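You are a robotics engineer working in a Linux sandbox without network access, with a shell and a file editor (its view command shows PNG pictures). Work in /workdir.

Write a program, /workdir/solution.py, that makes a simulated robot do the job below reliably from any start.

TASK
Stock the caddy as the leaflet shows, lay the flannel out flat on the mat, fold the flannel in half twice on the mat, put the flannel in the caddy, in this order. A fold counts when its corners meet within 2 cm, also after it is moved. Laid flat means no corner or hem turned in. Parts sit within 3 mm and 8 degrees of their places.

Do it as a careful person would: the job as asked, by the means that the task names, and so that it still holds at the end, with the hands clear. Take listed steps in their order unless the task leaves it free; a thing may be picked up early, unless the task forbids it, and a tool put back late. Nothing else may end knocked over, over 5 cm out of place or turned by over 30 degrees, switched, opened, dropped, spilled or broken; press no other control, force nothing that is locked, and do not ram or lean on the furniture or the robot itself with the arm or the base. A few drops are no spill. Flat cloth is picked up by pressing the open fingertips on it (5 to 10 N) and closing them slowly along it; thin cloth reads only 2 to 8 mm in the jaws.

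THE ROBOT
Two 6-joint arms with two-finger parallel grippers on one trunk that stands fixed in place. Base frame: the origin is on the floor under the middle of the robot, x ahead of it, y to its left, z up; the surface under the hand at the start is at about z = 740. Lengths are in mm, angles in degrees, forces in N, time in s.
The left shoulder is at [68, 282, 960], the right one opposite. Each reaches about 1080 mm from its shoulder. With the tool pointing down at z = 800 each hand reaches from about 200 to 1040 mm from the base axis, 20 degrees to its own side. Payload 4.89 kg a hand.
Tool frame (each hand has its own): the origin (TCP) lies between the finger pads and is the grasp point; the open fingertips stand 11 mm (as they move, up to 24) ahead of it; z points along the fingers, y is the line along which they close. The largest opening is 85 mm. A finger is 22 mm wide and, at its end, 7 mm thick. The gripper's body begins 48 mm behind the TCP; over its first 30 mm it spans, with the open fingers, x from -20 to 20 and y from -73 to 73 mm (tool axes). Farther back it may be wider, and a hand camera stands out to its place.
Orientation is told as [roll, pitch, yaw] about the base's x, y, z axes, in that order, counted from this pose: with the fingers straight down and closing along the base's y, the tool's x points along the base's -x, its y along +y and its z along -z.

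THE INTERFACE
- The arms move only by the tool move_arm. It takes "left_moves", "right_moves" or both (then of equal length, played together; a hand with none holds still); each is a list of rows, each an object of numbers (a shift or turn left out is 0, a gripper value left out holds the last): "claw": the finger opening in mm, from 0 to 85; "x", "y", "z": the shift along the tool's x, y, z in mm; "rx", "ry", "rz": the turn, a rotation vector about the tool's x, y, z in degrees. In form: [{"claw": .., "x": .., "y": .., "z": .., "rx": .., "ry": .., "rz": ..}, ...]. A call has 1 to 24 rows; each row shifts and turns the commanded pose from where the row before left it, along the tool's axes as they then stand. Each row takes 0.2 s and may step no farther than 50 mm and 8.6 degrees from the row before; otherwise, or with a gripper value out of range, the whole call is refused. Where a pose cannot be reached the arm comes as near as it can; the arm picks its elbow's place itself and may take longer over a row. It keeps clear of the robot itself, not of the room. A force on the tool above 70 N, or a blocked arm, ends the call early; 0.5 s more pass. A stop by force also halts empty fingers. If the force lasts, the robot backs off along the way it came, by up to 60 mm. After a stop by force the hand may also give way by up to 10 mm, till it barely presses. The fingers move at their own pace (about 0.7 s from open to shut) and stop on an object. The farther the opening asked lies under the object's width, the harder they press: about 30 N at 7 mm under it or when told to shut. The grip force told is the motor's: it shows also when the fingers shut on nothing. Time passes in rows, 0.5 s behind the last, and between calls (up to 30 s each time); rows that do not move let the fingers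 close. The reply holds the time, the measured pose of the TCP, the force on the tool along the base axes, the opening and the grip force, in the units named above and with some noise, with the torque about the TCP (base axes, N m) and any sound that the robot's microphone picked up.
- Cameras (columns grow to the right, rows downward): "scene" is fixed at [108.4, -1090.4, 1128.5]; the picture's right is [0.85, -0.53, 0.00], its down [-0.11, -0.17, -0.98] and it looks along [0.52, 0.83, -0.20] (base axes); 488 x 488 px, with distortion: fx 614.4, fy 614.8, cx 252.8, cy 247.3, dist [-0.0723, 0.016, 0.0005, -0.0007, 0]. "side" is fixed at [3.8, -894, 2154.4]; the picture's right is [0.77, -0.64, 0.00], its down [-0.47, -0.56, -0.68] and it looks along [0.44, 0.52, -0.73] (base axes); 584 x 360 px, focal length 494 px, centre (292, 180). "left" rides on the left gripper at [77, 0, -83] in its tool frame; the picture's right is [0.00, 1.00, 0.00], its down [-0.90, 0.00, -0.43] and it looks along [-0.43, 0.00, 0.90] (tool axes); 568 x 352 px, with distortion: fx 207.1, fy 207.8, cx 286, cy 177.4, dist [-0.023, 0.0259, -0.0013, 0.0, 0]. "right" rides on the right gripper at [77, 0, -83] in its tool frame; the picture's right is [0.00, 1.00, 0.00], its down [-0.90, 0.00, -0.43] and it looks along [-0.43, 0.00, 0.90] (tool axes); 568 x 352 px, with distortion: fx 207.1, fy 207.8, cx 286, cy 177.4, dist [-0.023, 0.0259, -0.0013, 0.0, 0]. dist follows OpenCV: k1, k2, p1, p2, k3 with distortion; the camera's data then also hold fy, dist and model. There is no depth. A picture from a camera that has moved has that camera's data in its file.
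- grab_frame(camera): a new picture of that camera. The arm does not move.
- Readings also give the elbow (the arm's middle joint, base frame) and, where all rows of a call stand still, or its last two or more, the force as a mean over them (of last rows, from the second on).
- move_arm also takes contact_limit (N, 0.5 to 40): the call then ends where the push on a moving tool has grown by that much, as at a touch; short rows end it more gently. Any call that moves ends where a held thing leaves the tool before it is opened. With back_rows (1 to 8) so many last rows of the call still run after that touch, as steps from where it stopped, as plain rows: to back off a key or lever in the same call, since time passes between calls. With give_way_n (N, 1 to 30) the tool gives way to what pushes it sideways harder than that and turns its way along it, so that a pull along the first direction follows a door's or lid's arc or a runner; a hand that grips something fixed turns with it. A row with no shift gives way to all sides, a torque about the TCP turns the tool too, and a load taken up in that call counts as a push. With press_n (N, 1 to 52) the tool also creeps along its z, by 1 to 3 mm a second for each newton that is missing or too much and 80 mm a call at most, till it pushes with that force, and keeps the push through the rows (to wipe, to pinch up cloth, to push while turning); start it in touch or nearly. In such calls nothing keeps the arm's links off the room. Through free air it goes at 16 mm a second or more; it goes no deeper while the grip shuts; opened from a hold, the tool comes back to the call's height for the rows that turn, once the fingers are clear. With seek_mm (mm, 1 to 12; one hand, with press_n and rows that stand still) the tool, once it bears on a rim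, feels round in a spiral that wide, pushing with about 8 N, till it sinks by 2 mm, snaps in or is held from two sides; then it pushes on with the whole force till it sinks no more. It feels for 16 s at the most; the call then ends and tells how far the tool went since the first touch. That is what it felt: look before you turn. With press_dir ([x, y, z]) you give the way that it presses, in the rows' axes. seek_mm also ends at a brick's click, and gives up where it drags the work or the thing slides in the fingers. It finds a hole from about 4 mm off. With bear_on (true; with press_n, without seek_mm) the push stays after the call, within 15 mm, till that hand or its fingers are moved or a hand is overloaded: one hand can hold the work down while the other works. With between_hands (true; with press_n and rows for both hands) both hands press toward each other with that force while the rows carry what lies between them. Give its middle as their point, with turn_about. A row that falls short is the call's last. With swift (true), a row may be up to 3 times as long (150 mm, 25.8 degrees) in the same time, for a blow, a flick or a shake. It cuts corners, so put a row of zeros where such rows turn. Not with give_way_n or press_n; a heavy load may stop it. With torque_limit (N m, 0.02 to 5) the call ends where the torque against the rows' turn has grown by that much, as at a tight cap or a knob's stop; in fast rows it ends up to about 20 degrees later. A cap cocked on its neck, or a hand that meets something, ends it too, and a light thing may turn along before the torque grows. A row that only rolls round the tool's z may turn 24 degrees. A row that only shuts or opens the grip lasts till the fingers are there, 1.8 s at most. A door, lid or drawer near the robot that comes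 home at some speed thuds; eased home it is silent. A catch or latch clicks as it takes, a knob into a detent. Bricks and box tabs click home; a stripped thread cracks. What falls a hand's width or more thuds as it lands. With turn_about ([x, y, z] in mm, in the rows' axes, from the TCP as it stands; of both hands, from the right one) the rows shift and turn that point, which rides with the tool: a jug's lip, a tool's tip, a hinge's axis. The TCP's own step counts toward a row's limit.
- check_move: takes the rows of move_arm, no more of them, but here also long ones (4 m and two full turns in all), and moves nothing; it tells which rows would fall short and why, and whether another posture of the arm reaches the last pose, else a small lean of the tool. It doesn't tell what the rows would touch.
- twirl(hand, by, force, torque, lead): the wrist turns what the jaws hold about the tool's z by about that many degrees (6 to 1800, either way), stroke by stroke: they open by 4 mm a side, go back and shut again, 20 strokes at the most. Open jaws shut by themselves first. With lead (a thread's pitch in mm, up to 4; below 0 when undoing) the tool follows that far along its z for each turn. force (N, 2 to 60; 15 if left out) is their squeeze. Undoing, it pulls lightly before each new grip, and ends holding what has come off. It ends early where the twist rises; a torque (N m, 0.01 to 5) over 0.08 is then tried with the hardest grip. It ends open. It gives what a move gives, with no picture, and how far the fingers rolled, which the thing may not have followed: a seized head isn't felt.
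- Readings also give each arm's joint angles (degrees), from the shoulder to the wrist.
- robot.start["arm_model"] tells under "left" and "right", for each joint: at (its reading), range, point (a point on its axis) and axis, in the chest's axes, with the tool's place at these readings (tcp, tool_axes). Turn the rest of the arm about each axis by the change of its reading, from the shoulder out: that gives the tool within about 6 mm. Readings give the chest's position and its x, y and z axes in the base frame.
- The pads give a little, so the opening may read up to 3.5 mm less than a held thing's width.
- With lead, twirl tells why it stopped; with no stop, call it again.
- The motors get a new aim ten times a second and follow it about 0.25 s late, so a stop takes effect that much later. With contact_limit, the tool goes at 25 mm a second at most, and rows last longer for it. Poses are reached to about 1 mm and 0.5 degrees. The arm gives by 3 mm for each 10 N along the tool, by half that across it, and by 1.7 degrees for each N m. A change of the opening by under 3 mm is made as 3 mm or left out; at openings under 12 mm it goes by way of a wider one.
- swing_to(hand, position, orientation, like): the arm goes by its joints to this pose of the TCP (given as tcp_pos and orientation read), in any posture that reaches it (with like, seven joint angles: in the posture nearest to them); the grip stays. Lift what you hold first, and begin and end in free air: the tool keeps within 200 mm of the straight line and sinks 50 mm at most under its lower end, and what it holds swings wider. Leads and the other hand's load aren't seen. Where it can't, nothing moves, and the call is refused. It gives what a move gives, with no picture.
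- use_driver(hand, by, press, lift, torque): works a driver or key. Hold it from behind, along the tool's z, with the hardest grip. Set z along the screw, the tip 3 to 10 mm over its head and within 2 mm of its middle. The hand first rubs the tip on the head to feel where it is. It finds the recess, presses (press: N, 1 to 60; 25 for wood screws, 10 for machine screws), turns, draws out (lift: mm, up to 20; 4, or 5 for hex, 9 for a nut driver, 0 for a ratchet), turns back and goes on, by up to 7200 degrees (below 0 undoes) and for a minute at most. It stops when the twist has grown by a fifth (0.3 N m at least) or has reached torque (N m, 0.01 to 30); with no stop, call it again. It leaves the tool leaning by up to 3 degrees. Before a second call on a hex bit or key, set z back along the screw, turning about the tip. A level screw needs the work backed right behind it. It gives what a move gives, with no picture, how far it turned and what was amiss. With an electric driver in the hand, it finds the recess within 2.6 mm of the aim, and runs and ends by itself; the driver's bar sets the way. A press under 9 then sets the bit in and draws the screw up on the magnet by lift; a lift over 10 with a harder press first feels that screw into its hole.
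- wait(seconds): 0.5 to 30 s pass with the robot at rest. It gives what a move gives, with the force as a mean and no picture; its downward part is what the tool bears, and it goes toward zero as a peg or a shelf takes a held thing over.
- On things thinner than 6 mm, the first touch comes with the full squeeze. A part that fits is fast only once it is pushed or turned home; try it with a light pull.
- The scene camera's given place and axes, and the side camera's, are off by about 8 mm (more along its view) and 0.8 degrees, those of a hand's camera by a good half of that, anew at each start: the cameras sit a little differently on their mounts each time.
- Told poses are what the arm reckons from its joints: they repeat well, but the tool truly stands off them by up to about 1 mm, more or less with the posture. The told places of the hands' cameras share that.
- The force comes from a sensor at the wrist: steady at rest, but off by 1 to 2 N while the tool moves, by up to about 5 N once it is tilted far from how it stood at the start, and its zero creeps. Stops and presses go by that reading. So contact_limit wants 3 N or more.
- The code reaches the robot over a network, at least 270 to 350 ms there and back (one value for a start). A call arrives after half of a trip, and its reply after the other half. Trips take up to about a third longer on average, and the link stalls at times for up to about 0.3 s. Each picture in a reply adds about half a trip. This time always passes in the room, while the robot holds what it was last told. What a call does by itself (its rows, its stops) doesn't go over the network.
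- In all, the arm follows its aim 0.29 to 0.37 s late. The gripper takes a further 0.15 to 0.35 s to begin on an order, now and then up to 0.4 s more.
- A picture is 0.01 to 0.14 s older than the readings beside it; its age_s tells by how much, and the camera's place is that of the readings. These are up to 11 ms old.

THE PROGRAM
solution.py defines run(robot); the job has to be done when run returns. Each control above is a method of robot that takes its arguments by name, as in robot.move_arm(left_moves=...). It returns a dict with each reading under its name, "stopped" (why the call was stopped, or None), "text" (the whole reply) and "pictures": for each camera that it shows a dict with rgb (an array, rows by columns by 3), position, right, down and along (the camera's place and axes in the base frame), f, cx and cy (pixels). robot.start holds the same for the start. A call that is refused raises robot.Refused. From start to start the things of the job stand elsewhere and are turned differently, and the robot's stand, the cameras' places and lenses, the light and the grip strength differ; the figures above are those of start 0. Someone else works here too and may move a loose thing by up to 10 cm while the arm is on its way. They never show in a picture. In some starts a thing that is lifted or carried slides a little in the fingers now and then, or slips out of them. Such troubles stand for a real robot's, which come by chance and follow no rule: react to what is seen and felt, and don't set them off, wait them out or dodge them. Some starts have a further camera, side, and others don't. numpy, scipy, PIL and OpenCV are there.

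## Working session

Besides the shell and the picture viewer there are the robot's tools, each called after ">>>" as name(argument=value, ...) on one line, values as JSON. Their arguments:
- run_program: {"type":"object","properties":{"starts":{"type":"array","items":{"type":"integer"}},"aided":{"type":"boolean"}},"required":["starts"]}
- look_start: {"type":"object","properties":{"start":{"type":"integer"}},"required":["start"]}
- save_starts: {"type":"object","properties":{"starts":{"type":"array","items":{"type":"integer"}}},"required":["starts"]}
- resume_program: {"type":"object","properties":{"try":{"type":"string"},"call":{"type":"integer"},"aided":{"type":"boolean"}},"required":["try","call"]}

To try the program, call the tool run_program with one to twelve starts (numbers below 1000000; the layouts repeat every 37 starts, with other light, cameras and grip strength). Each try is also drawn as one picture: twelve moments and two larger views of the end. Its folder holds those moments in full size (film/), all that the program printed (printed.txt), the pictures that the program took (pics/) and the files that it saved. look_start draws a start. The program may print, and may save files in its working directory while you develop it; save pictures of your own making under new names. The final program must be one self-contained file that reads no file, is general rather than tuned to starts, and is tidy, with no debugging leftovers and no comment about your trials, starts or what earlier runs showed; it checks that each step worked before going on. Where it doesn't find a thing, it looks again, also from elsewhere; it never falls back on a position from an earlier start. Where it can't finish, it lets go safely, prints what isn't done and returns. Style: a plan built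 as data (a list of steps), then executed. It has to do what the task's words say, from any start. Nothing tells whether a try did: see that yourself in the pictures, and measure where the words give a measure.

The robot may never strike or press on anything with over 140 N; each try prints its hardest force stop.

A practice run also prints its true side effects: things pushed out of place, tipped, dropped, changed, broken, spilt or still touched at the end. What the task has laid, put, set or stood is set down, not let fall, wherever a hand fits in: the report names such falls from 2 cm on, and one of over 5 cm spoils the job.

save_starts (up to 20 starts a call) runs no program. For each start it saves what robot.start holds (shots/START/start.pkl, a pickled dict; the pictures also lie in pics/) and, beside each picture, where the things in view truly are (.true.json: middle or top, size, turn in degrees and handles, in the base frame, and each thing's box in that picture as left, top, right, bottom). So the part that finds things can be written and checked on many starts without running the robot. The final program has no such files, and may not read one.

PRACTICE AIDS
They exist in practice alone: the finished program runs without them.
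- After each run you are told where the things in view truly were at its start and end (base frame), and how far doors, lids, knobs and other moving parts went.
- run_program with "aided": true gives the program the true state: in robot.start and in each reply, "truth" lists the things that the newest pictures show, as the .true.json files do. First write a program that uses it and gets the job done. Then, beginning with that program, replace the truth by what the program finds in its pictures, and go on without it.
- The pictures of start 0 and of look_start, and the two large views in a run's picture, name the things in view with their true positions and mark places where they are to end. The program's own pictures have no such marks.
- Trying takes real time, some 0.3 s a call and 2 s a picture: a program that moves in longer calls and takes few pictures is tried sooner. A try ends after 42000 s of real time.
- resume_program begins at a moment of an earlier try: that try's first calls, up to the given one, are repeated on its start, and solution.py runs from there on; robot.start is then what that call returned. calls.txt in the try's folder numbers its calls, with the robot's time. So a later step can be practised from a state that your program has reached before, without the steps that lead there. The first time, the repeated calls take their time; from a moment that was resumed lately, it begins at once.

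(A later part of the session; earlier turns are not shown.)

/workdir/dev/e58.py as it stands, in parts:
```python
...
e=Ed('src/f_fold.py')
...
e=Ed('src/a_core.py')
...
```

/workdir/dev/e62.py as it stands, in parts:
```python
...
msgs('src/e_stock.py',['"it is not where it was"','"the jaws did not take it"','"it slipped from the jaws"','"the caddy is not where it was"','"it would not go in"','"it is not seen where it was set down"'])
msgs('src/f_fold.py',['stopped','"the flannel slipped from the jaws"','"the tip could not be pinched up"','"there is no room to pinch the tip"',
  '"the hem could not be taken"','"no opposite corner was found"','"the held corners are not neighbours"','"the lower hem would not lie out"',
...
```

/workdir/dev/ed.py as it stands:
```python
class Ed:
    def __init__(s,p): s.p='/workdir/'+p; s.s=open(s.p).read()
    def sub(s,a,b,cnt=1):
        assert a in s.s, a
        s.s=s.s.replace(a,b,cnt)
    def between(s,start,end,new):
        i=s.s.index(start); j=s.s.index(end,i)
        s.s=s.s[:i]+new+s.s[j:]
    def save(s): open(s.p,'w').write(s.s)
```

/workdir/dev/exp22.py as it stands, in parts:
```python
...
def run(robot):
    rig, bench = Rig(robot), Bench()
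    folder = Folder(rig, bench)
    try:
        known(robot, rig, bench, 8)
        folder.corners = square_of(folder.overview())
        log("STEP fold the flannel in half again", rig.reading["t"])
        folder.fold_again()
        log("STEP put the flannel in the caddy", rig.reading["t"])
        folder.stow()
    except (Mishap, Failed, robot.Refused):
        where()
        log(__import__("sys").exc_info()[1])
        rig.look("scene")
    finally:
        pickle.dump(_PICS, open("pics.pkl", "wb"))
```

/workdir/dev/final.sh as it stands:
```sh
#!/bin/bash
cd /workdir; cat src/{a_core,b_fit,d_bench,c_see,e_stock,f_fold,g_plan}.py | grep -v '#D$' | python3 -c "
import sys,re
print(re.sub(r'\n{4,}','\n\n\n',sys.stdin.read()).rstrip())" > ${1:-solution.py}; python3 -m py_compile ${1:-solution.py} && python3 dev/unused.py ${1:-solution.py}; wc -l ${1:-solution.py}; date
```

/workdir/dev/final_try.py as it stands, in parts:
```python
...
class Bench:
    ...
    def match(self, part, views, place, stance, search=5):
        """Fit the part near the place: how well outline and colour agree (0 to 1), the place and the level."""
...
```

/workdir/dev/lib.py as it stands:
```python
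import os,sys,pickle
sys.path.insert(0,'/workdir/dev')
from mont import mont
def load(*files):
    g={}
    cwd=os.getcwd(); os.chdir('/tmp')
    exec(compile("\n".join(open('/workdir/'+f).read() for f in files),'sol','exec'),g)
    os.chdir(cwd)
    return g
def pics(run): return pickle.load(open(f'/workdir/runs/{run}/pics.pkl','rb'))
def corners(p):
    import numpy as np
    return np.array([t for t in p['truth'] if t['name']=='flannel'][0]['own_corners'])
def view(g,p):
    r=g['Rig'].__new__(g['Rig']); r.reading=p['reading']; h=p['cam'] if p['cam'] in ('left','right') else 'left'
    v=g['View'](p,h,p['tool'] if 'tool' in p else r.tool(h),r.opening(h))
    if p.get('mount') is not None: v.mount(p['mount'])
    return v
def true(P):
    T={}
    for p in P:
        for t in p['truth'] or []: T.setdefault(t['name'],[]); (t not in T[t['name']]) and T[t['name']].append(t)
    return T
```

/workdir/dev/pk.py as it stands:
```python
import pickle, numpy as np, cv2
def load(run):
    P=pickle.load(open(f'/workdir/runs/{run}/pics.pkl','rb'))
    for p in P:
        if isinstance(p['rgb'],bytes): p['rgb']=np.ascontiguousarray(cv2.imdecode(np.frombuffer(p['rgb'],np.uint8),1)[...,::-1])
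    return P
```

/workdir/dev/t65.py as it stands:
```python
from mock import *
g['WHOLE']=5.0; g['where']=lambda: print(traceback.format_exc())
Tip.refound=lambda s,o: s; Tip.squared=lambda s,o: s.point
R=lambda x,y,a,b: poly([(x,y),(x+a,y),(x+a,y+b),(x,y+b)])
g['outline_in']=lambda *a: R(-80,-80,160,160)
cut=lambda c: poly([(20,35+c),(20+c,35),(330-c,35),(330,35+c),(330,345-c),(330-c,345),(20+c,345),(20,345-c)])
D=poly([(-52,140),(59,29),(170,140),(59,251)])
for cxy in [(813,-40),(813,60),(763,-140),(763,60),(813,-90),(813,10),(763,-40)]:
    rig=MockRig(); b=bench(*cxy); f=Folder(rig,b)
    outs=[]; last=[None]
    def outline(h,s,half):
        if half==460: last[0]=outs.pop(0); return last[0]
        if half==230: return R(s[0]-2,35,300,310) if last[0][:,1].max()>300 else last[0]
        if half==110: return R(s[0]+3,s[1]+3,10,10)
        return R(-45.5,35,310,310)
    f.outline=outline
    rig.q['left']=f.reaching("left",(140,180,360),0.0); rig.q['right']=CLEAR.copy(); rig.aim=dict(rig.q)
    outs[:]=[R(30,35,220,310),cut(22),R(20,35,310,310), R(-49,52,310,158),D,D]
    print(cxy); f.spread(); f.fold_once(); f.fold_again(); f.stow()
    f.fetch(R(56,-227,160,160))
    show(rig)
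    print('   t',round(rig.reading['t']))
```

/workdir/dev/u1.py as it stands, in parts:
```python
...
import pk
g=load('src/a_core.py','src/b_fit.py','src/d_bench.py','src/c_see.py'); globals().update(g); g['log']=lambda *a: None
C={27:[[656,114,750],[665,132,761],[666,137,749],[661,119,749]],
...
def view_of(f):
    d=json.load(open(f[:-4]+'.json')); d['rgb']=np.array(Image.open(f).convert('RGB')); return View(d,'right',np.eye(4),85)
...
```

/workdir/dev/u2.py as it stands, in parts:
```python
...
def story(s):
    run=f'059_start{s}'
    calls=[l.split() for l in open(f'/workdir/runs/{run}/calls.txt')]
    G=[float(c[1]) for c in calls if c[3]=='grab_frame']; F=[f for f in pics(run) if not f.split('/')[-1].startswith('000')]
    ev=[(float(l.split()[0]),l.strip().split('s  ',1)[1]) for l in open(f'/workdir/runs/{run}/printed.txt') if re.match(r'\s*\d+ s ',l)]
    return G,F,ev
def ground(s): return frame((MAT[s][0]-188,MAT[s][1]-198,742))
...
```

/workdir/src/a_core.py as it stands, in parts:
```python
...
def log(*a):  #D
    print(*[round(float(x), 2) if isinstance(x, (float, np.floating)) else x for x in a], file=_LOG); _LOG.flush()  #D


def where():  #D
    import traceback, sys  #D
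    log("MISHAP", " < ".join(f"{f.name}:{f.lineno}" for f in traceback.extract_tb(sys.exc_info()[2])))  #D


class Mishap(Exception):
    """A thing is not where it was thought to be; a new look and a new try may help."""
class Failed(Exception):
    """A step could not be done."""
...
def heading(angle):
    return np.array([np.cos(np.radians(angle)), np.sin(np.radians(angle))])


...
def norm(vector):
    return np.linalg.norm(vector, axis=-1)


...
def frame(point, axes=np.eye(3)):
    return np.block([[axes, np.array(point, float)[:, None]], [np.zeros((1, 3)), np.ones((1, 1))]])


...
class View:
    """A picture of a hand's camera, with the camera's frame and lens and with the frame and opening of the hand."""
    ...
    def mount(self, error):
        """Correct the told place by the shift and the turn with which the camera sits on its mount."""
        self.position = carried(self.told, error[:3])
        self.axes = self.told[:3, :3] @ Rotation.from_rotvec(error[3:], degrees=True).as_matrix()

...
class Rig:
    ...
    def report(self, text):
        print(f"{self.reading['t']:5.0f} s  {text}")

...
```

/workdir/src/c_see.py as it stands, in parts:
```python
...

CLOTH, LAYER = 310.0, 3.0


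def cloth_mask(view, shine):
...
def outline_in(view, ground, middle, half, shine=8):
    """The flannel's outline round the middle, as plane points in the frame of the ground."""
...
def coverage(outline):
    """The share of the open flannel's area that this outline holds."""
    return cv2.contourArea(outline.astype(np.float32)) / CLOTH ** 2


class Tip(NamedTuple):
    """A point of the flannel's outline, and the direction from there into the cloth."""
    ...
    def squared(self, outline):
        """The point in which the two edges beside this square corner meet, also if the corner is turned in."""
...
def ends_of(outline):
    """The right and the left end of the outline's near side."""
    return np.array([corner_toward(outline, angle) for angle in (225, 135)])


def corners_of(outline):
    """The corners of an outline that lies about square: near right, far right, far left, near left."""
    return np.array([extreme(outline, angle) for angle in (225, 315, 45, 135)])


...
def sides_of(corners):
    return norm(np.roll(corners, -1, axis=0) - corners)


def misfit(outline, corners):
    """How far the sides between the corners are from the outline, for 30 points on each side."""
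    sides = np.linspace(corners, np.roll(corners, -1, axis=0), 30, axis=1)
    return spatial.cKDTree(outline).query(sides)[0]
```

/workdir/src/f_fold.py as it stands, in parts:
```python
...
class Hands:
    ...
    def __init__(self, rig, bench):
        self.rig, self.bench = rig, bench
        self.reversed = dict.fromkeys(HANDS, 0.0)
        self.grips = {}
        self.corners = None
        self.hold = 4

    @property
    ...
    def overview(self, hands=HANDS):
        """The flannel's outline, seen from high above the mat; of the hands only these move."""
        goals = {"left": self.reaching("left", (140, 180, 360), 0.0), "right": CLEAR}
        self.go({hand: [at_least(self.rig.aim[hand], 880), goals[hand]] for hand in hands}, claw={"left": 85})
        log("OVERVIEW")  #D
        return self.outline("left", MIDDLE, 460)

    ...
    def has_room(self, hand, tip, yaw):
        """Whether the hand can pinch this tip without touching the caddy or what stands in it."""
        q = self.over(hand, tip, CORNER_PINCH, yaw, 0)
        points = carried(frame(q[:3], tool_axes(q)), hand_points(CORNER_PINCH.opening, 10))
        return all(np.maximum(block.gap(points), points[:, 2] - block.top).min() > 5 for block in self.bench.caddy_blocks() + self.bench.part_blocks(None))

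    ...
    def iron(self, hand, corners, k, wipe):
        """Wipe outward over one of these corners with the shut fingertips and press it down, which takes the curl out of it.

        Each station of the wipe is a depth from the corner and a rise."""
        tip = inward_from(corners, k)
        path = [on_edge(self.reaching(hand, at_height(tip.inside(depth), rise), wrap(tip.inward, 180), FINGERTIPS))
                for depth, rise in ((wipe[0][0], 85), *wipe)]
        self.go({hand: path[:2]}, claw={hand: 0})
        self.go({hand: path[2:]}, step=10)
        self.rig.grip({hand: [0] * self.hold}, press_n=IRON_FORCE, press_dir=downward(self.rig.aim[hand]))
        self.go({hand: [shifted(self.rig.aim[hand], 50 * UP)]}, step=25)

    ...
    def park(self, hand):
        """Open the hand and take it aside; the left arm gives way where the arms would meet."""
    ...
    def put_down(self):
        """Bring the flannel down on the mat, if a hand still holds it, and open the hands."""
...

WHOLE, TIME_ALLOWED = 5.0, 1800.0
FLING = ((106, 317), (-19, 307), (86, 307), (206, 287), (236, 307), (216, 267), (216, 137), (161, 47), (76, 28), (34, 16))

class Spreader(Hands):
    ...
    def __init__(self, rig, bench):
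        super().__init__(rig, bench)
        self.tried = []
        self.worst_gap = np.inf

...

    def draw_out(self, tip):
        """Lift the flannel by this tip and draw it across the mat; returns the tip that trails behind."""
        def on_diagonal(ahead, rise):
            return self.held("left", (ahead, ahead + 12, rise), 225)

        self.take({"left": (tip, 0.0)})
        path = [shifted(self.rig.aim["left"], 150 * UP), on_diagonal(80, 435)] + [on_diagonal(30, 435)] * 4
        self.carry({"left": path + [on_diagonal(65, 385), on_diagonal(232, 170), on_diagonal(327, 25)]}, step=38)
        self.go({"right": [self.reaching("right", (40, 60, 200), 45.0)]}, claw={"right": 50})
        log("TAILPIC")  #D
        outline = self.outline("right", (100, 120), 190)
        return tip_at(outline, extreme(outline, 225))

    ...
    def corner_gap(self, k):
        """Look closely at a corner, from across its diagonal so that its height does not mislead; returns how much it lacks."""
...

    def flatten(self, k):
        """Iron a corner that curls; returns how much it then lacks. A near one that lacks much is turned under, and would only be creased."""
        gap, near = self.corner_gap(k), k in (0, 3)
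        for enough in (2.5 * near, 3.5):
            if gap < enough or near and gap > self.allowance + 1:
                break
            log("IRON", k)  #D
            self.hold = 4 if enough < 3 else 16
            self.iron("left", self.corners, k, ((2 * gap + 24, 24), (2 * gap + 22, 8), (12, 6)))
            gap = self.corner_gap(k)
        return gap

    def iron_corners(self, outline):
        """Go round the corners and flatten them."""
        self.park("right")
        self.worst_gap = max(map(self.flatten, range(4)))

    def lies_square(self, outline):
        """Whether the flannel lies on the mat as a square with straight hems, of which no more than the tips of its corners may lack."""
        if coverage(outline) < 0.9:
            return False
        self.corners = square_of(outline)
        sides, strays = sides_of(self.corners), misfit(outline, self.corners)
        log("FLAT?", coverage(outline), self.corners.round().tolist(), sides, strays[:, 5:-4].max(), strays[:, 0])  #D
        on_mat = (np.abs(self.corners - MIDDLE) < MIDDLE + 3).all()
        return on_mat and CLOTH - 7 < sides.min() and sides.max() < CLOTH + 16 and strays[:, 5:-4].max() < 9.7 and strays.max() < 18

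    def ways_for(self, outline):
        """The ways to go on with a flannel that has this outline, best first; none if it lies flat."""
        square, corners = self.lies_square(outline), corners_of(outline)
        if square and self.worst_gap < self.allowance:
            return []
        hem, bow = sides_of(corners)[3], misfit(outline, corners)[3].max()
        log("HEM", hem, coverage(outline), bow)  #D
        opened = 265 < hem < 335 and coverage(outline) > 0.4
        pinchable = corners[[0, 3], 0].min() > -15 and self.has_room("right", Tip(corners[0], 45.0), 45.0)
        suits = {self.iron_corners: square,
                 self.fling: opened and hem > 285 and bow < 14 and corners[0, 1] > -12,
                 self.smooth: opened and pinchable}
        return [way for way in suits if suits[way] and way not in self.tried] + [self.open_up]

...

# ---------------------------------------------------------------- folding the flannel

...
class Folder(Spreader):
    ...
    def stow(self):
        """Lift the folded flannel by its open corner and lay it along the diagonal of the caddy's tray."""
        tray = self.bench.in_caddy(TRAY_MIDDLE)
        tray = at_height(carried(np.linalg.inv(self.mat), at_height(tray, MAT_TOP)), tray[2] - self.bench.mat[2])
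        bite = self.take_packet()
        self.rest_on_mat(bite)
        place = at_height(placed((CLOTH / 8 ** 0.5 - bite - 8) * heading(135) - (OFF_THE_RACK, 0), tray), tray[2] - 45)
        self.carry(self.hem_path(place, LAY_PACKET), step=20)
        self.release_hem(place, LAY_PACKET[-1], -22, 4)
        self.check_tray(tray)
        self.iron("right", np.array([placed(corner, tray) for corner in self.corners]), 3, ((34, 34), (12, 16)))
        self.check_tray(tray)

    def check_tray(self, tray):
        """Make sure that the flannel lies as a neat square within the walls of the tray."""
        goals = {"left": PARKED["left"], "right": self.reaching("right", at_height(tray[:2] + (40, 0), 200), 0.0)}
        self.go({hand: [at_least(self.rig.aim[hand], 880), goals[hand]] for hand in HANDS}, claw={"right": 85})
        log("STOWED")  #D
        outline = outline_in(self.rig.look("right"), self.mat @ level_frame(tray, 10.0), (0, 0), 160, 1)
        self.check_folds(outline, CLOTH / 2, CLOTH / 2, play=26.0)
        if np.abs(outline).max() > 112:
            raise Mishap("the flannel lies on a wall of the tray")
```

View /workdir/v/a.png

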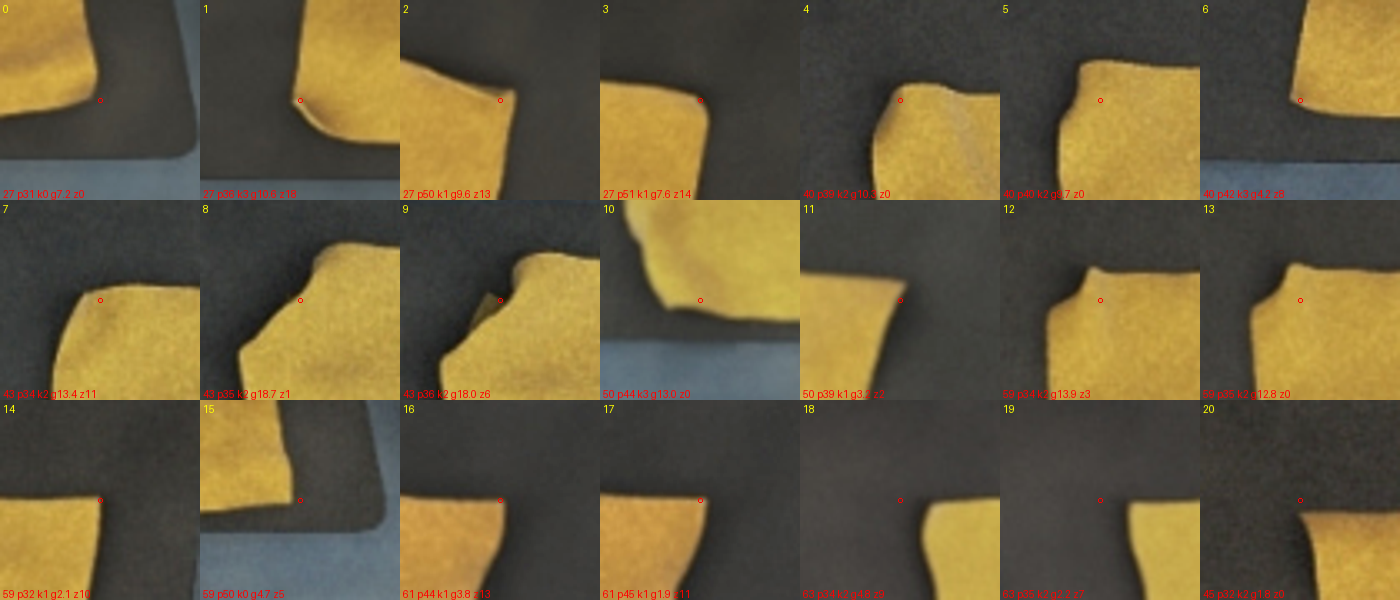

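```bash
cd /workdir/dev; cat u2.py | head -30; for s in 36 45 63; do grep -B1 "^FOLDED" ../runs/060_start$s/log.txt | grep pic | cut -c1-120; done; cat > u4.py <<'E'
from lib import *
import numpy as np,glob,re
from pk import load as lp
g=load('src/a_core.py','src/b_fit.py','src/d_bench.py','src/c_see.py'); globals().update(g)
for f in sorted(glob.glob('/workdir/runs/05[68]_start*/log.txt')+glob.glob('/workdir/runs/060_start*/log.txt')):
    L=open(f).read().split('\n'); I=[i for i,l in enumerate(L) if l.startswith('STEP fold the flannel in half') and 'again' not in l]
    if not I: continue
    P=lp(f.split('/')[-2]); out=[]
    for j in range(I[0],len(L)):
        if L[j].startswith('BITES'): break
        if L[j].startswith('ENDS'):
            l=L[j-1]; d=P[int(l.split()[1])]; v=View(d,'left',d['tool'],85); v.mount(d['mount'])
            c=np.array(eval(l[l.index('[['):l.index(']]')+2]),float); m=c.mean(0)
            c=c[[np.argmax((c-m)[:,:2]@heading(a)) for a in (225,135)]]
            o=outline_in(v,frame((0,0,742)),c[:,:2].mean(0),230); e=ends_of(o)
            out.append('%4.1f %4.1f (z %d %d, w %d)'%(*[norm(o-x).min() for x in e],*(c[:,2]-743),norm(c[0]-c[1])))
    print(f.split('/')[-2],' | '.join(out))
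E
python u4.py
```

```text
from u1 import *
MAT={27:(783,405),28:(783,255),29:(783,305),30:(783,355),31:(783,305),32:(883,305),33:(783,305),34:(783,305),35:(833,255),36:(783,205)}
def story(s):
    run=f'059_start{s}'
    calls=[l.split() for l in open(f'/workdir/runs/{run}/calls.txt')]
    G=[float(c[1]) for c in calls if c[3]=='grab_frame']; F=[f for f in pics(run) if not f.split('/')[-1].startswith('000')]
    ev=[(float(l.split()[0]),l.strip().split('s  ',1)[1]) for l in open(f'/workdir/runs/{run}/printed.txt') if re.match(r'\s*\d+ s ',l)]
    return G,F,ev
def ground(s): return frame((MAT[s][0]-188,MAT[s][1]-198,742))
if __name__=='__main__':
    ims=[]
    for s in C:
        G,F,ev=story(s); print('==',s,'final',round(max(norm(np.subtract(a,b)) for a in C[s] for b in C[s])))
        for k,(t,e) in enumerate(ev):
            if ev[k-1][1] in('flannel: fling','flannel: brush corners','flannel: iron corners'):
                f=[f for g_,f in zip(G,F) if g_<t+2.5 and json.load(open(f[:-4]+'.json'))['position'][2]>1150][-1]; v=view_of(f)
                o=outline_in(v,ground(s),(188,198),460)
                try: q=square_of(o); mis=misfit(o,q); print('  ',f.split('/')[-1][:3],'after',ev[k-1][1][9:14],'cov %.2f'%coverage(o),'gaps',mis[:,0],'sides',sides_of(q).round(),'bow %.1f'%mis[:,5:-4].max(),q[0].round(),q[2].round(),'->',e)
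                except Mishap: print('   no square')
                if e.startswith('fold the flannel in half') or ev[k-1][1]=='flannel: fling':
                    for c in q[[0]]:
                        pts=grid(c+(15,15),(40,40),1/2,745)[::-1,::-1]; im=v.sample(v.rgb,carried(ground(s),pts-[0,0,742])); im=np.clip(im*190/np.percentile(im[...,0],95),0,255).astype(np.uint8)
                        I=Image.fromarray(im); ImageDraw.Draw(I).text((20,5),f"{s} {f.split('/')[-1][:3]} {ev[k-1][1][9:14]} {mis[0,0]:.1f}",fill=(0,0,0)); ims.append(np.array(I))
    mont(ims,'/workdir/v/a.png',11,1)
   pic 50 left [[549, 70, 723], [554, 63, 728], [860, 58, 744], [856, 56, 743]] 753.0 0.5
   pic 46 left [[594, 268, 738], [910, 262, 743], [912, 263, 754], [600, 267, 742]] 756.0 0.5
   pic 54 left [[594, 340, 749], [595, 340, 744], [598, 335, 740], [599, 331, 751]] 779.0 0.26
   pic 58 left [[594, 340, 749], [595, 340, 744], [598, 335, 740], [599, 331, 751]] 779.0 0.26
   pic 46 left [[862, 64, 748], [859, 61, 749], [549, 59, 735], [547, 62, 741]] 753.0 0.51
   pic 56 left [[550, 145, 742], [552, 154, 739], [547, 144, 746], [550, 144, 751]] 761.0 0.27
   pic 60 left [[550, 145, 742], [552, 154, 739], [547, 144, 746], [550, 144, 751]] 761.0 0.27
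056_start1  3.6  1.0 (z -2 5, w 313) |  7.8  3.6 (z -13 3, w 310) |  8.5  4.2 (z -12 9, w 24)
056_start13  1.6  3.6 (z 2 8, w 313) |  3.5  4.5 (z -2 4, w 307) |  9.8  2.2 (z 15 10, w 11)
056_start14  4.1  2.2 (z -2 1, w 315) |  7.2  2.2 (z -11 -3, w 312) |  2.8  5.0 (z 1 -7, w 8)
056_start15  3.0  3.6 (z -1 1, w 315) |  4.2  2.2 (z -4 -8, w 316) |  8.5  5.7 (z 5 1, w 10)
056_start24  3.6  3.2 (z -2 5, w 315) |  4.0  3.6 (z -4 3, w 314)
056_start3  3.6  3.6 (z 2 1, w 312) |  6.4  4.2 (z -4 -3, w 310) |  3.6  3.9 (z -2 -2, w 4)
056_start5  5.7  3.2 (z 6 1, w 310) |  5.0  2.0 (z 4 -1, w 309) |  5.7  1.4 (z 3 -1, w 312) |  5.0  2.8 (z -10 -10, w 0)
056_start6  3.6  4.1 (z 0 -2, w 315) |  4.2  5.0 (z 1 -6, w 313)
056_start8  4.2  2.2 (z 0 2, w 312) |  5.4  8.0 (z -4 -12, w 312) |  5.4  4.5 (z -4 -7, w 4)
056_start9  2.8  4.5 (z 0 -1, w 316) |  6.7  5.0 (z -8 -5, w 313) |  6.4  2.8 (z 1 1, w 0)
058_start40  3.6  3.6 (z -2 3, w 315) |  8.1  4.2 (z -13 1, w 313)
058_start43 10.4  3.0 (z -2 -2, w 303) | 14.2  8.1 (z -13 -12, w 304)
058_start45  2.8  2.8 (z -2 1, w 315) |  4.2  5.0 (z -6 -6, w 315)
058_start50  3.2  2.2 (z 1 0, w 315) |  3.6  5.8 (z -4 -7, w 312)
058_start58  3.6  3.2 (z 0 -2, w 316) |  7.3  6.1 (z -6 -9, w 313)
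058_start59  2.8  1.4 (z -2 2, w 314) | 11.7  3.6 (z -17 -2, w 309)
058_start61  3.2  4.1 (z -2 -2, w 313) |  9.2  3.6 (z -13 -4, w 309) |  9.4  2.8 (z -12 -4, w 310) |  8.8  3.6 (z -12 -4, w 311)
058_start63  9.9  2.8 (z 12 3, w 305) | 12.7  4.5 (z 8 -3, w 301)
060_start36  2.8  3.2 (z 3 6, w 315) |  5.0  2.8 (z -1 4, w 314)
060_start45  3.2  1.4 (z -2 1, w 314) |  8.1  6.1 (z -11 -6, w 312)
060_start63  4.1  2.8 (z -2 2, w 313) |  3.6  5.1 (z -5 -6, w 312)
```

```bash
cd /workdir/dev; cat > u5.py <<'E'
from u2 import *
import re
for s in range(27,37):
    G,F,ev=story(s)
    T=[(float(l.split()[0]),l) for l in open(f'/workdir/runs/059_start{s}/printed.txt') if re.match(r'\s*\d+ s ',l)]
    for t0 in [t for t,l in T if l.strip().endswith('fold the flannel in half')]:
        out=[]
        for t,f in zip(G,F):
            if t<t0+0.6: continue
            d=json.load(open(f[:-4]+'.json'))
            if d['position'][2]>1100 or t>t0+60: break
            if not 900<d['position'][2]<1000: break
            v=view_of(f); o=outline_in(v,ground(s),(-20,190),230); e=ends_of(o)
            out.append('%4.1f %4.1f (x %d %d, w %d)'%(*[norm(o-x).min() for x in e],*e[:,0],norm(e[0]-e[1])))
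        print(s,t0,' | '.join(out))
E
python u5.py
```

```text
27 545.0 10.8  3.6 (x -21 -26, w 311) | 14.9 12.1 (x -59 -70, w 286) | 15.7 12.6 (x -56 -69, w 291) | 12.5 12.5 (x -48 -69, w 294)
28 582.0  5.0  1.0 (x -27 -23, w 325) | 14.5  6.0 (x -56 -53, w 321)
29 969.0 
29 1508.0  4.5  4.5 (x -23 -19, w 306) |  6.4  6.7 (x -49 -49, w 301)
30 768.0  3.2  4.1 (x -25 -23, w 313) |  5.0  7.6 (x -49 -50, w 309)
31 525.0  4.1  1.4 (x -29 -27, w 318) | 12.0  2.8 (x -54 -52, w 315)
31 1119.0 
32 546.0  3.2  1.4 (x -20 -16, w 317) |  6.7  9.8 (x -46 -47, w 311)
33 1140.0  4.2  6.7 (x -22 -17, w 312) |  4.2  7.8 (x -42 -41, w 310)
34 1004.0 
34 1493.0  2.8  2.2 (x -15 -15, w 314) |  7.1  4.2 (x -46 -44, w 310)
35 589.0  4.2  5.4 (x -17 -19, w 332) |  5.8  6.6 (x -40 -45, w 324)
36 522.0 
```

```bash
cd /workdir/dev; python - <<'E'
from ed import Ed
e=Ed('src/f_fold.py')
e.sub("[0] * self.hold","[0] * 4")
e.sub("        self.hold = 4\n","")
e.sub("WHOLE, TIME_ALLOWED = 5.0, 1800.0\n","TIME_ALLOWED = 1400.0\nWHOLE = 6.0\nCURLS = (0.0, 15.0, WHOLE, 0.0)\n")
e.between('''        self.tried = []
        self.worst_gap = np.inf''','    def draw_out','''        self.tried, self.flat = [], False

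    @property
    def allowance(self):
        """How much a corner may lack and still count as lying out; a little more once the time for new tries runs out."""
        return WHOLE + np.interp(TIME_ALLOWED - self.rig.reading["t"], (140, 280), (4, 0))

''')
e.between('    def flatten(self','    def lies_square','''    def flatten(self, k):
        """Iron a corner that curls up; tells whether it then lies out. One that lacks more than its curl can explain lies under, and is not creased."""
        gap = self.corner_gap(k)
        for least in (2.0, 4.5):
            if least < gap < CURLS[k]:
                log("IRON", k)  #D
                self.iron("left", self.corners, k, ((2 * gap + 24, 24), (2 * gap + 22, 8), (12, 6)))
                gap = self.corner_gap(k)
        self.rig.report(f"the {CORNER_NAMES[k]} corner lacks {gap:.1f} mm")
        return gap < self.allowance

    def see_to_corners(self, outline):
        """Go round the corners, the far ones first; the flannel lies flat if all of them lie out and it has stayed square."""
        self.park("right")
        self.flat = all(map(self.flatten, (1, 2, 3, 0))) and self.lies_square(self.overview())

''')
e.between('    def ways_for(self','# ---------------------------------------------------------------- folding','''    def way_for(self, outline):
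        """The best way to go on with a flannel that has this outline, of those that have not just been tried."""
        corners = corners_of(outline)
        hem, bow = sides_of(corners)[3], misfit(outline, corners)[3].max()
        log("HEM", hem, coverage(outline), bow)  #D
        opened = 265 < hem < 335 and coverage(outline) > 0.4
        pinchable = corners[[0, 3], 0].min() > -15 and self.has_room("right", Tip(corners[0], 45.0), 45.0)
        suits = {self.see_to_corners: self.lies_square(outline),
                 self.fling: opened and hem > 285 and bow < 14 and corners[0, 1] > -12,
                 self.smooth: opened and pinchable}
        return next((way for way in suits if suits[way] and way not in self.tried), self.open_up)

    def spread(self):
        """Open, smooth and fling the flannel and see to its corners, whichever its outline calls for, until it lies flat."""
        self.tried, self.flat = [], False
        self.put_down()
        while not self.flat:
            try:
                outline = self.overview()
                way = self.way_for(outline)
                if way != self.see_to_corners and self.rig.reading["t"] > TIME_ALLOWED:
                    break
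                self.tried.append(way)
                self.rig.report("flannel: " + way.__name__.replace("_", " "))
                way(outline)
            except Mishap as mishap:
                where()  #D
                self.rig.report(f"putting the flannel down: {mishap}")
                self.put_down()
                if self.rig.reading["t"] > TIME_ALLOWED:
                    break
        if not self.flat:
            raise Failed("the flannel would not lie flat")


''')
# a simpler time limit
e.between('        while not self.flat:\n            try:','# ---------------------------------------------------------------- folding','''        while not self.flat:
            if self.rig.reading["t"] > TIME_ALLOWED:
                raise Failed("the flannel would not lie flat")
            try:
                outline = self.overview()
                self.tried.append(way := self.way_for(outline))
                self.rig.report("flannel: " + way.__name__.replace("_", " "))
                way(outline)
            except Mishap as mishap:
                where()  #D
                self.rig.report(f"putting the flannel down: {mishap}")
                self.put_down()


''')
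e.sub('''                self.tried.append(way := self.way_for(outline))
''','''                way = self.way_for(outline)
                self.tried.append(way)
''')
e.sub('''((34, 34), (12, 16)))
        self.check_tray(tray)
''','''((34, 34), (12, 16)))
        outline = self.check_tray(tray)
        gap = norm(outline - Tip(self.corners[3], -45.0).squared(outline)).min()
        self.rig.report(f"the open corner lacks {gap:.1f} mm")
        if gap > self.allowance + 1.5:
            raise Mishap("a corner is turned in")
''')
e.sub('''        """Make sure that the flannel lies as a neat square within the walls of the tray."""''','''        """Make sure that the flannel lies as a neat square within the walls of the tray; returns its outline."""''')
e.sub('''            raise Mishap("the flannel lies on a wall of the tray")''','''            raise Mishap("the flannel lies on a wall of the tray")
        return outline''')
e.save()
e=Ed('src/c_see.py')
e.sub('''CLOTH, LAYER = 310.0, 3.0
''','''CLOTH, LAYER = 310.0, 3.0
CORNER_NAMES = ("near right", "far right", "far left", "near left")
''')
e.sub('''lies about square: near right, far right, far left, near left."""''','''lies about square, in the order of their names."""''')
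e.save()
E
cat u1.py | head -40; sed -i 's/cut(22),R(20,35,310,310), R(-49/cut(22),R(20,35,310,310), R(-49/' t65.py; python t65.py 2>&1 | head -24; cd ..; dev/final.sh
```

```text
# rectified final tray pictures with the true corners
from lib import *
import numpy as np, glob, json, re, pickle, cv2
from PIL import Image, ImageDraw
from mont import mont
import pk
g=load('src/a_core.py','src/b_fit.py','src/d_bench.py','src/c_see.py'); globals().update(g); g['log']=lambda *a: None
C={27:[[656,114,750],[665,132,761],[666,137,749],[661,119,749]],
28:[[655,-16,750],[666,-27,761],[656,-14,753],[669,-6,751]],
29:[[666,47,753],[660,35,751],[655,28,749],[657,29,753]],
30:[[651,90,756],[654,79,749],[656,95,752],[650,84,747]],
31:[[653,42,752],[656,38,758],[649,33,760],[652,38,752]],
32:[[744,32,754],[759,40,750],[749,33,751],[751,31,757]],
33:[[653,32,749],[659,36,753],[655,32,758],[651,32,747]],
34:[[653,37,761],[666,22,751],[664,40,747],[651,25,750]],
35:[[702,-5,750],[698,-14,747],[697,-13,756],[697,-12,754]],
36:[[647,-67,751],[654,-65,759],[647,-62,755],[654,-59,752]]}
def pics(run): return sorted(glob.glob(f'/workdir/runs/{run}/pics/*.png'),key=lambda f:int(f.split('/')[-1].split('_')[0]))
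def view_of(f):
    d=json.load(open(f[:-4]+'.json')); d['rgb']=np.array(Image.open(f).convert('RGB')); return View(d,'right',np.eye(4),85)
def cases():
    for s,c in C.items(): yield s,view_of(pics(f'059_start{s}')[-1]),np.array(c,float)
    for s in (43,45,50,58,59,61,63):
        P=[p for p in pk.load(f'058_start{s}') if p['cam']=='right'][-1]; v=View(P,'right',P['tool'],85); v.mount(P['mount'])
        yield s,v,np.array([t for t in P['truth'] if t['name']=='flannel'][0]['own_corners'],float)
if __name__=='__main__':
    ims=[]
    for s,v,c in cases():
        m=c.mean(0)[:2]; o=outline_in(v,frame((0,0,749)),m+(75,-75),130,1); q=square_of(o); mis=misfit(o,q)
        tip=Tip(q[3],-45.0); sq=tip.squared(o)
        D=max(norm(a-b) for a in c for b in c)
        print(s,'true %.0f'%D,'sides',sides_of(q),'gap %.1f'%mis[3,0],'sqgap %.1f'%norm(o-sq).min(),'diag %.1f'%(norm(q[3]-q[1])),'%.1f'%norm(q[0]-q[2]),'sq-q',sq-q[3],'area %.3f'%coverage(o))
        pts=grid(m+(20,-20),(50,50),1/3,752)[::-1,::-1]; im=v.sample(v.rgb,pts); im=np.clip(im*190/np.percentile(im[...,0],90),0,255).astype(np.uint8)
        I=Image.fromarray(im); d=ImageDraw.Draw(I); P=lambda p:((m[1]+30-p[1])*3,(m[0]+70-p[0])*3)
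        for p in o: d.point(P(p),fill=(0,255,255))
        for p in c: x,y=P(p); d.ellipse((x-3,y-3,x+3,y+3),outline=(255,0,0)); d.text((x+4,y-4),'%d'%(p[2]-746),fill=(255,255,255))
        d.line([P(q[2]),P(q[3]),P(q[0])],fill=(0,0,255)); d.text((200,5),f'{s}: {D:.0f}',fill=(0,0,0)); ims.append(np.array(I))
    mont(ims,'/workdir/v/a.png',6,1)
(813, -40)
   10 s  flannel: fling
   70 s  flannel: see to corners
   86 s  the far right corner lacks 4.2 mm
   98 s  the far left corner lacks 4.2 mm
  101 s  the near left corner lacks 4.2 mm
  103 s  the near right corner lacks 4.2 mm
  265 s  the open corner lacks 0.0 mm
   release_hem<stow gap 321 spare 243 roll 65 reg 0.96 lean 34 rows 9 caddy 4 low 11 bend 178 body 464
   t 287
(813, 60)
    9 s  flannel: fling
   72 s  flannel: see to corners
   87 s  the far right corner lacks 4.2 mm
  100 s  the far left corner lacks 4.2 mm
  102 s  the near left corner lacks 4.2 mm
  104 s  the near right corner lacks 4.2 mm
  269 s  the open corner lacks 0.0 mm
   release_hem<stow gap 419 spare 265 roll 56 reg 0.93 lean 34 rows 9 caddy 4 low 11 bend 179 body 464
   t 291
(763, -140)
   10 s  flannel: fling
   70 s  flannel: see to corners
   86 s  the far right corner lacks 4.2 mm
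arg see_to_corners outline 1674
1887 solution.py
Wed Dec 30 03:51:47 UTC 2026
```

```bash
cd /workdir/dev; python - <<'E'
from ed import Ed
e=Ed('src/f_fold.py')
e.sub("def see_to_corners(self, outline):","def see_to_corners(self, _outline):")
e.sub('''        """Iron a corner that curls up; tells whether it then lies out. One that lacks more than its curl can explain lies under, and is not creased."""
''','''        """Iron a corner that curls up; tells whether it then lies out.

        A corner that lacks more than an upward curl accounts for in its place is turned under, and ironing would only crease it."""
''')
e.sub("CURLS = (0.0","UPWARD_CURL = (0.0"); e.sub("CURLS[k]","UPWARD_CURL[k]")
e.save()
E
python t65.py 2>&1 | grep -v " s  " ; cd ..; dev/final.sh; cp solution.py dev/sol_061.txt; grep -n "truth\|#D\|log(\|pickle\|open(" solution.py | grep -v "np.log\|open_up"; sed -n '/^class Spreader/,/def draw_out/p;/def corner_gap/,/^# ---/p' solution.py
```

```text
(813, -40)
   release_hem<stow gap 321 spare 243 roll 65 reg 0.96 lean 34 rows 9 caddy 4 low 11 bend 178 body 464
   t 287
(813, 60)
   release_hem<stow gap 419 spare 265 roll 56 reg 0.93 lean 34 rows 9 caddy 4 low 11 bend 179 body 464
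   t 291
(763, -140)
   release_hem<stow gap 228 spare 228 roll 74 reg 0.98 lean 34 rows 9 caddy 4 low 11 bend 179 body 464
   t 286
(763, 60)
   scoop<take_by_faces<fold_again gap 75 spare 16 roll 62 reg 0.69 lean 57 rows 28 caddy 37 low 1 bend 228 body 207
   release_hem<stow gap 422 spare 216 roll 57 reg 0.93 lean 34 rows 9 caddy 4 low 11 bend 185 body 416
   t 291
(813, -90)
   release_hem<stow gap 272 spare 217 roll 69 reg 0.97 lean 34 rows 9 caddy 4 low 11 bend 177 body 464
   t 286
(813, 10)
   release_hem<stow gap 370 spare 267 roll 61 reg 0.94 lean 34 rows 9 caddy 4 low 11 bend 179 body 464
   t 289
(763, -40)
   release_hem<stow gap 325 spare 263 roll 66 reg 0.96 lean 34 rows 9 caddy 4 low 11 bend 184 body 463
   t 286
arg see_to_corners _outline 1676
1889 solution.py
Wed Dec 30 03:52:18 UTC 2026
class Spreader(Hands):
    """Lays the flannel out flat; it keeps note of what it has tried since it last smoothed the flannel."""

    def __init__(self, rig, bench):
        super().__init__(rig, bench)
        self.tried, self.flat = [], False

    @property
    def allowance(self):
        """How much a corner may lack and still count as lying out; a little more once the time for new tries runs out."""
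        return WHOLE + np.interp(TIME_ALLOWED - self.rig.reading["t"], (140, 280), (4, 0))

    def draw_out(self, tip):
    def corner_gap(self, k):
        """Look closely at a corner, from across its diagonal so that its height does not mislead; returns how much it lacks."""
        self.go({"left": [self.reaching("left", at_height(self.corners[k] + (0, 75 * (-1) ** k), 150), 0.0)]}, claw={"left": 85})
        outline = self.outline("left", self.corners[k], 110)
        self.corners[k] = inward_from(self.corners, k).squared(outline)
        return norm(outline - self.corners[k]).min()

    def flatten(self, k):
        """Iron a corner that curls up; tells whether it then lies out.

        A corner that lacks more than an upward curl accounts for in its place is turned under, and ironing would only crease it."""
        gap = self.corner_gap(k)
        for least in (2.0, 4.5):
            if least < gap < UPWARD_CURL[k]:
                self.iron("left", self.corners, k, ((2 * gap + 24, 24), (2 * gap + 22, 8), (12, 6)))
                gap = self.corner_gap(k)
        self.rig.report(f"the {CORNER_NAMES[k]} corner lacks {gap:.1f} mm")
        return gap < self.allowance

    def see_to_corners(self, _outline):
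        """Go round the corners, the far ones first; the flannel lies flat if all of them lie out and it has stayed square."""
        self.park("right")
        self.flat = all(map(self.flatten, (1, 2, 3, 0))) and self.lies_square(self.overview())

    def lies_square(self, outline):
        """Whether the flannel lies on the mat as a square with straight hems, of which no more than the tips of its corners may lack."""
        if coverage(outline) < 0.9:
            return False
        self.corners = square_of(outline)
        sides, strays = sides_of(self.corners), misfit(outline, self.corners)
        on_mat = (np.abs(self.corners - MIDDLE) < MIDDLE + 3).all()
        return on_mat and CLOTH - 7 < sides.min() and sides.max() < CLOTH + 16 and strays[:, 5:-4].max() < 9.7 and strays.max() < 18

    def way_for(self, outline):
        """The best way to go on with a flannel that has this outline, of those that have not just been tried."""
        corners = corners_of(outline)
        hem, bow = sides_of(corners)[3], misfit(outline, corners)[3].max()
        opened = 265 < hem < 335 and coverage(outline) > 0.4
        pinchable = corners[[0, 3], 0].min() > -15 and self.has_room("right", Tip(corners[0], 45.0), 45.0)
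        suits = {self.see_to_corners: self.lies_square(outline),
                 self.fling: opened and hem > 285 and bow < 14 and corners[0, 1] > -12,
                 self.smooth: opened and pinchable}
        return next((way for way in suits if suits[way] and way not in self.tried), self.open_up)

    def spread(self):
        """Open, smooth and fling the flannel and see to its corners, whichever its outline calls for, until it lies flat."""
        self.tried, self.flat = [], False
        self.put_down()
        while not self.flat:
            if self.rig.reading["t"] > TIME_ALLOWED:
                raise Failed("the flannel would not lie flat")
            try:
                outline = self.overview()
                way = self.way_for(outline)
                self.tried.append(way)
                self.rig.report("flannel: " + way.__name__.replace("_", " "))
                way(outline)
            except Mishap as mishap:
                self.rig.report(f"putting the flannel down: {mishap}")
                self.put_down()


# ---------------------------------------------------------------- folding the flannel
```

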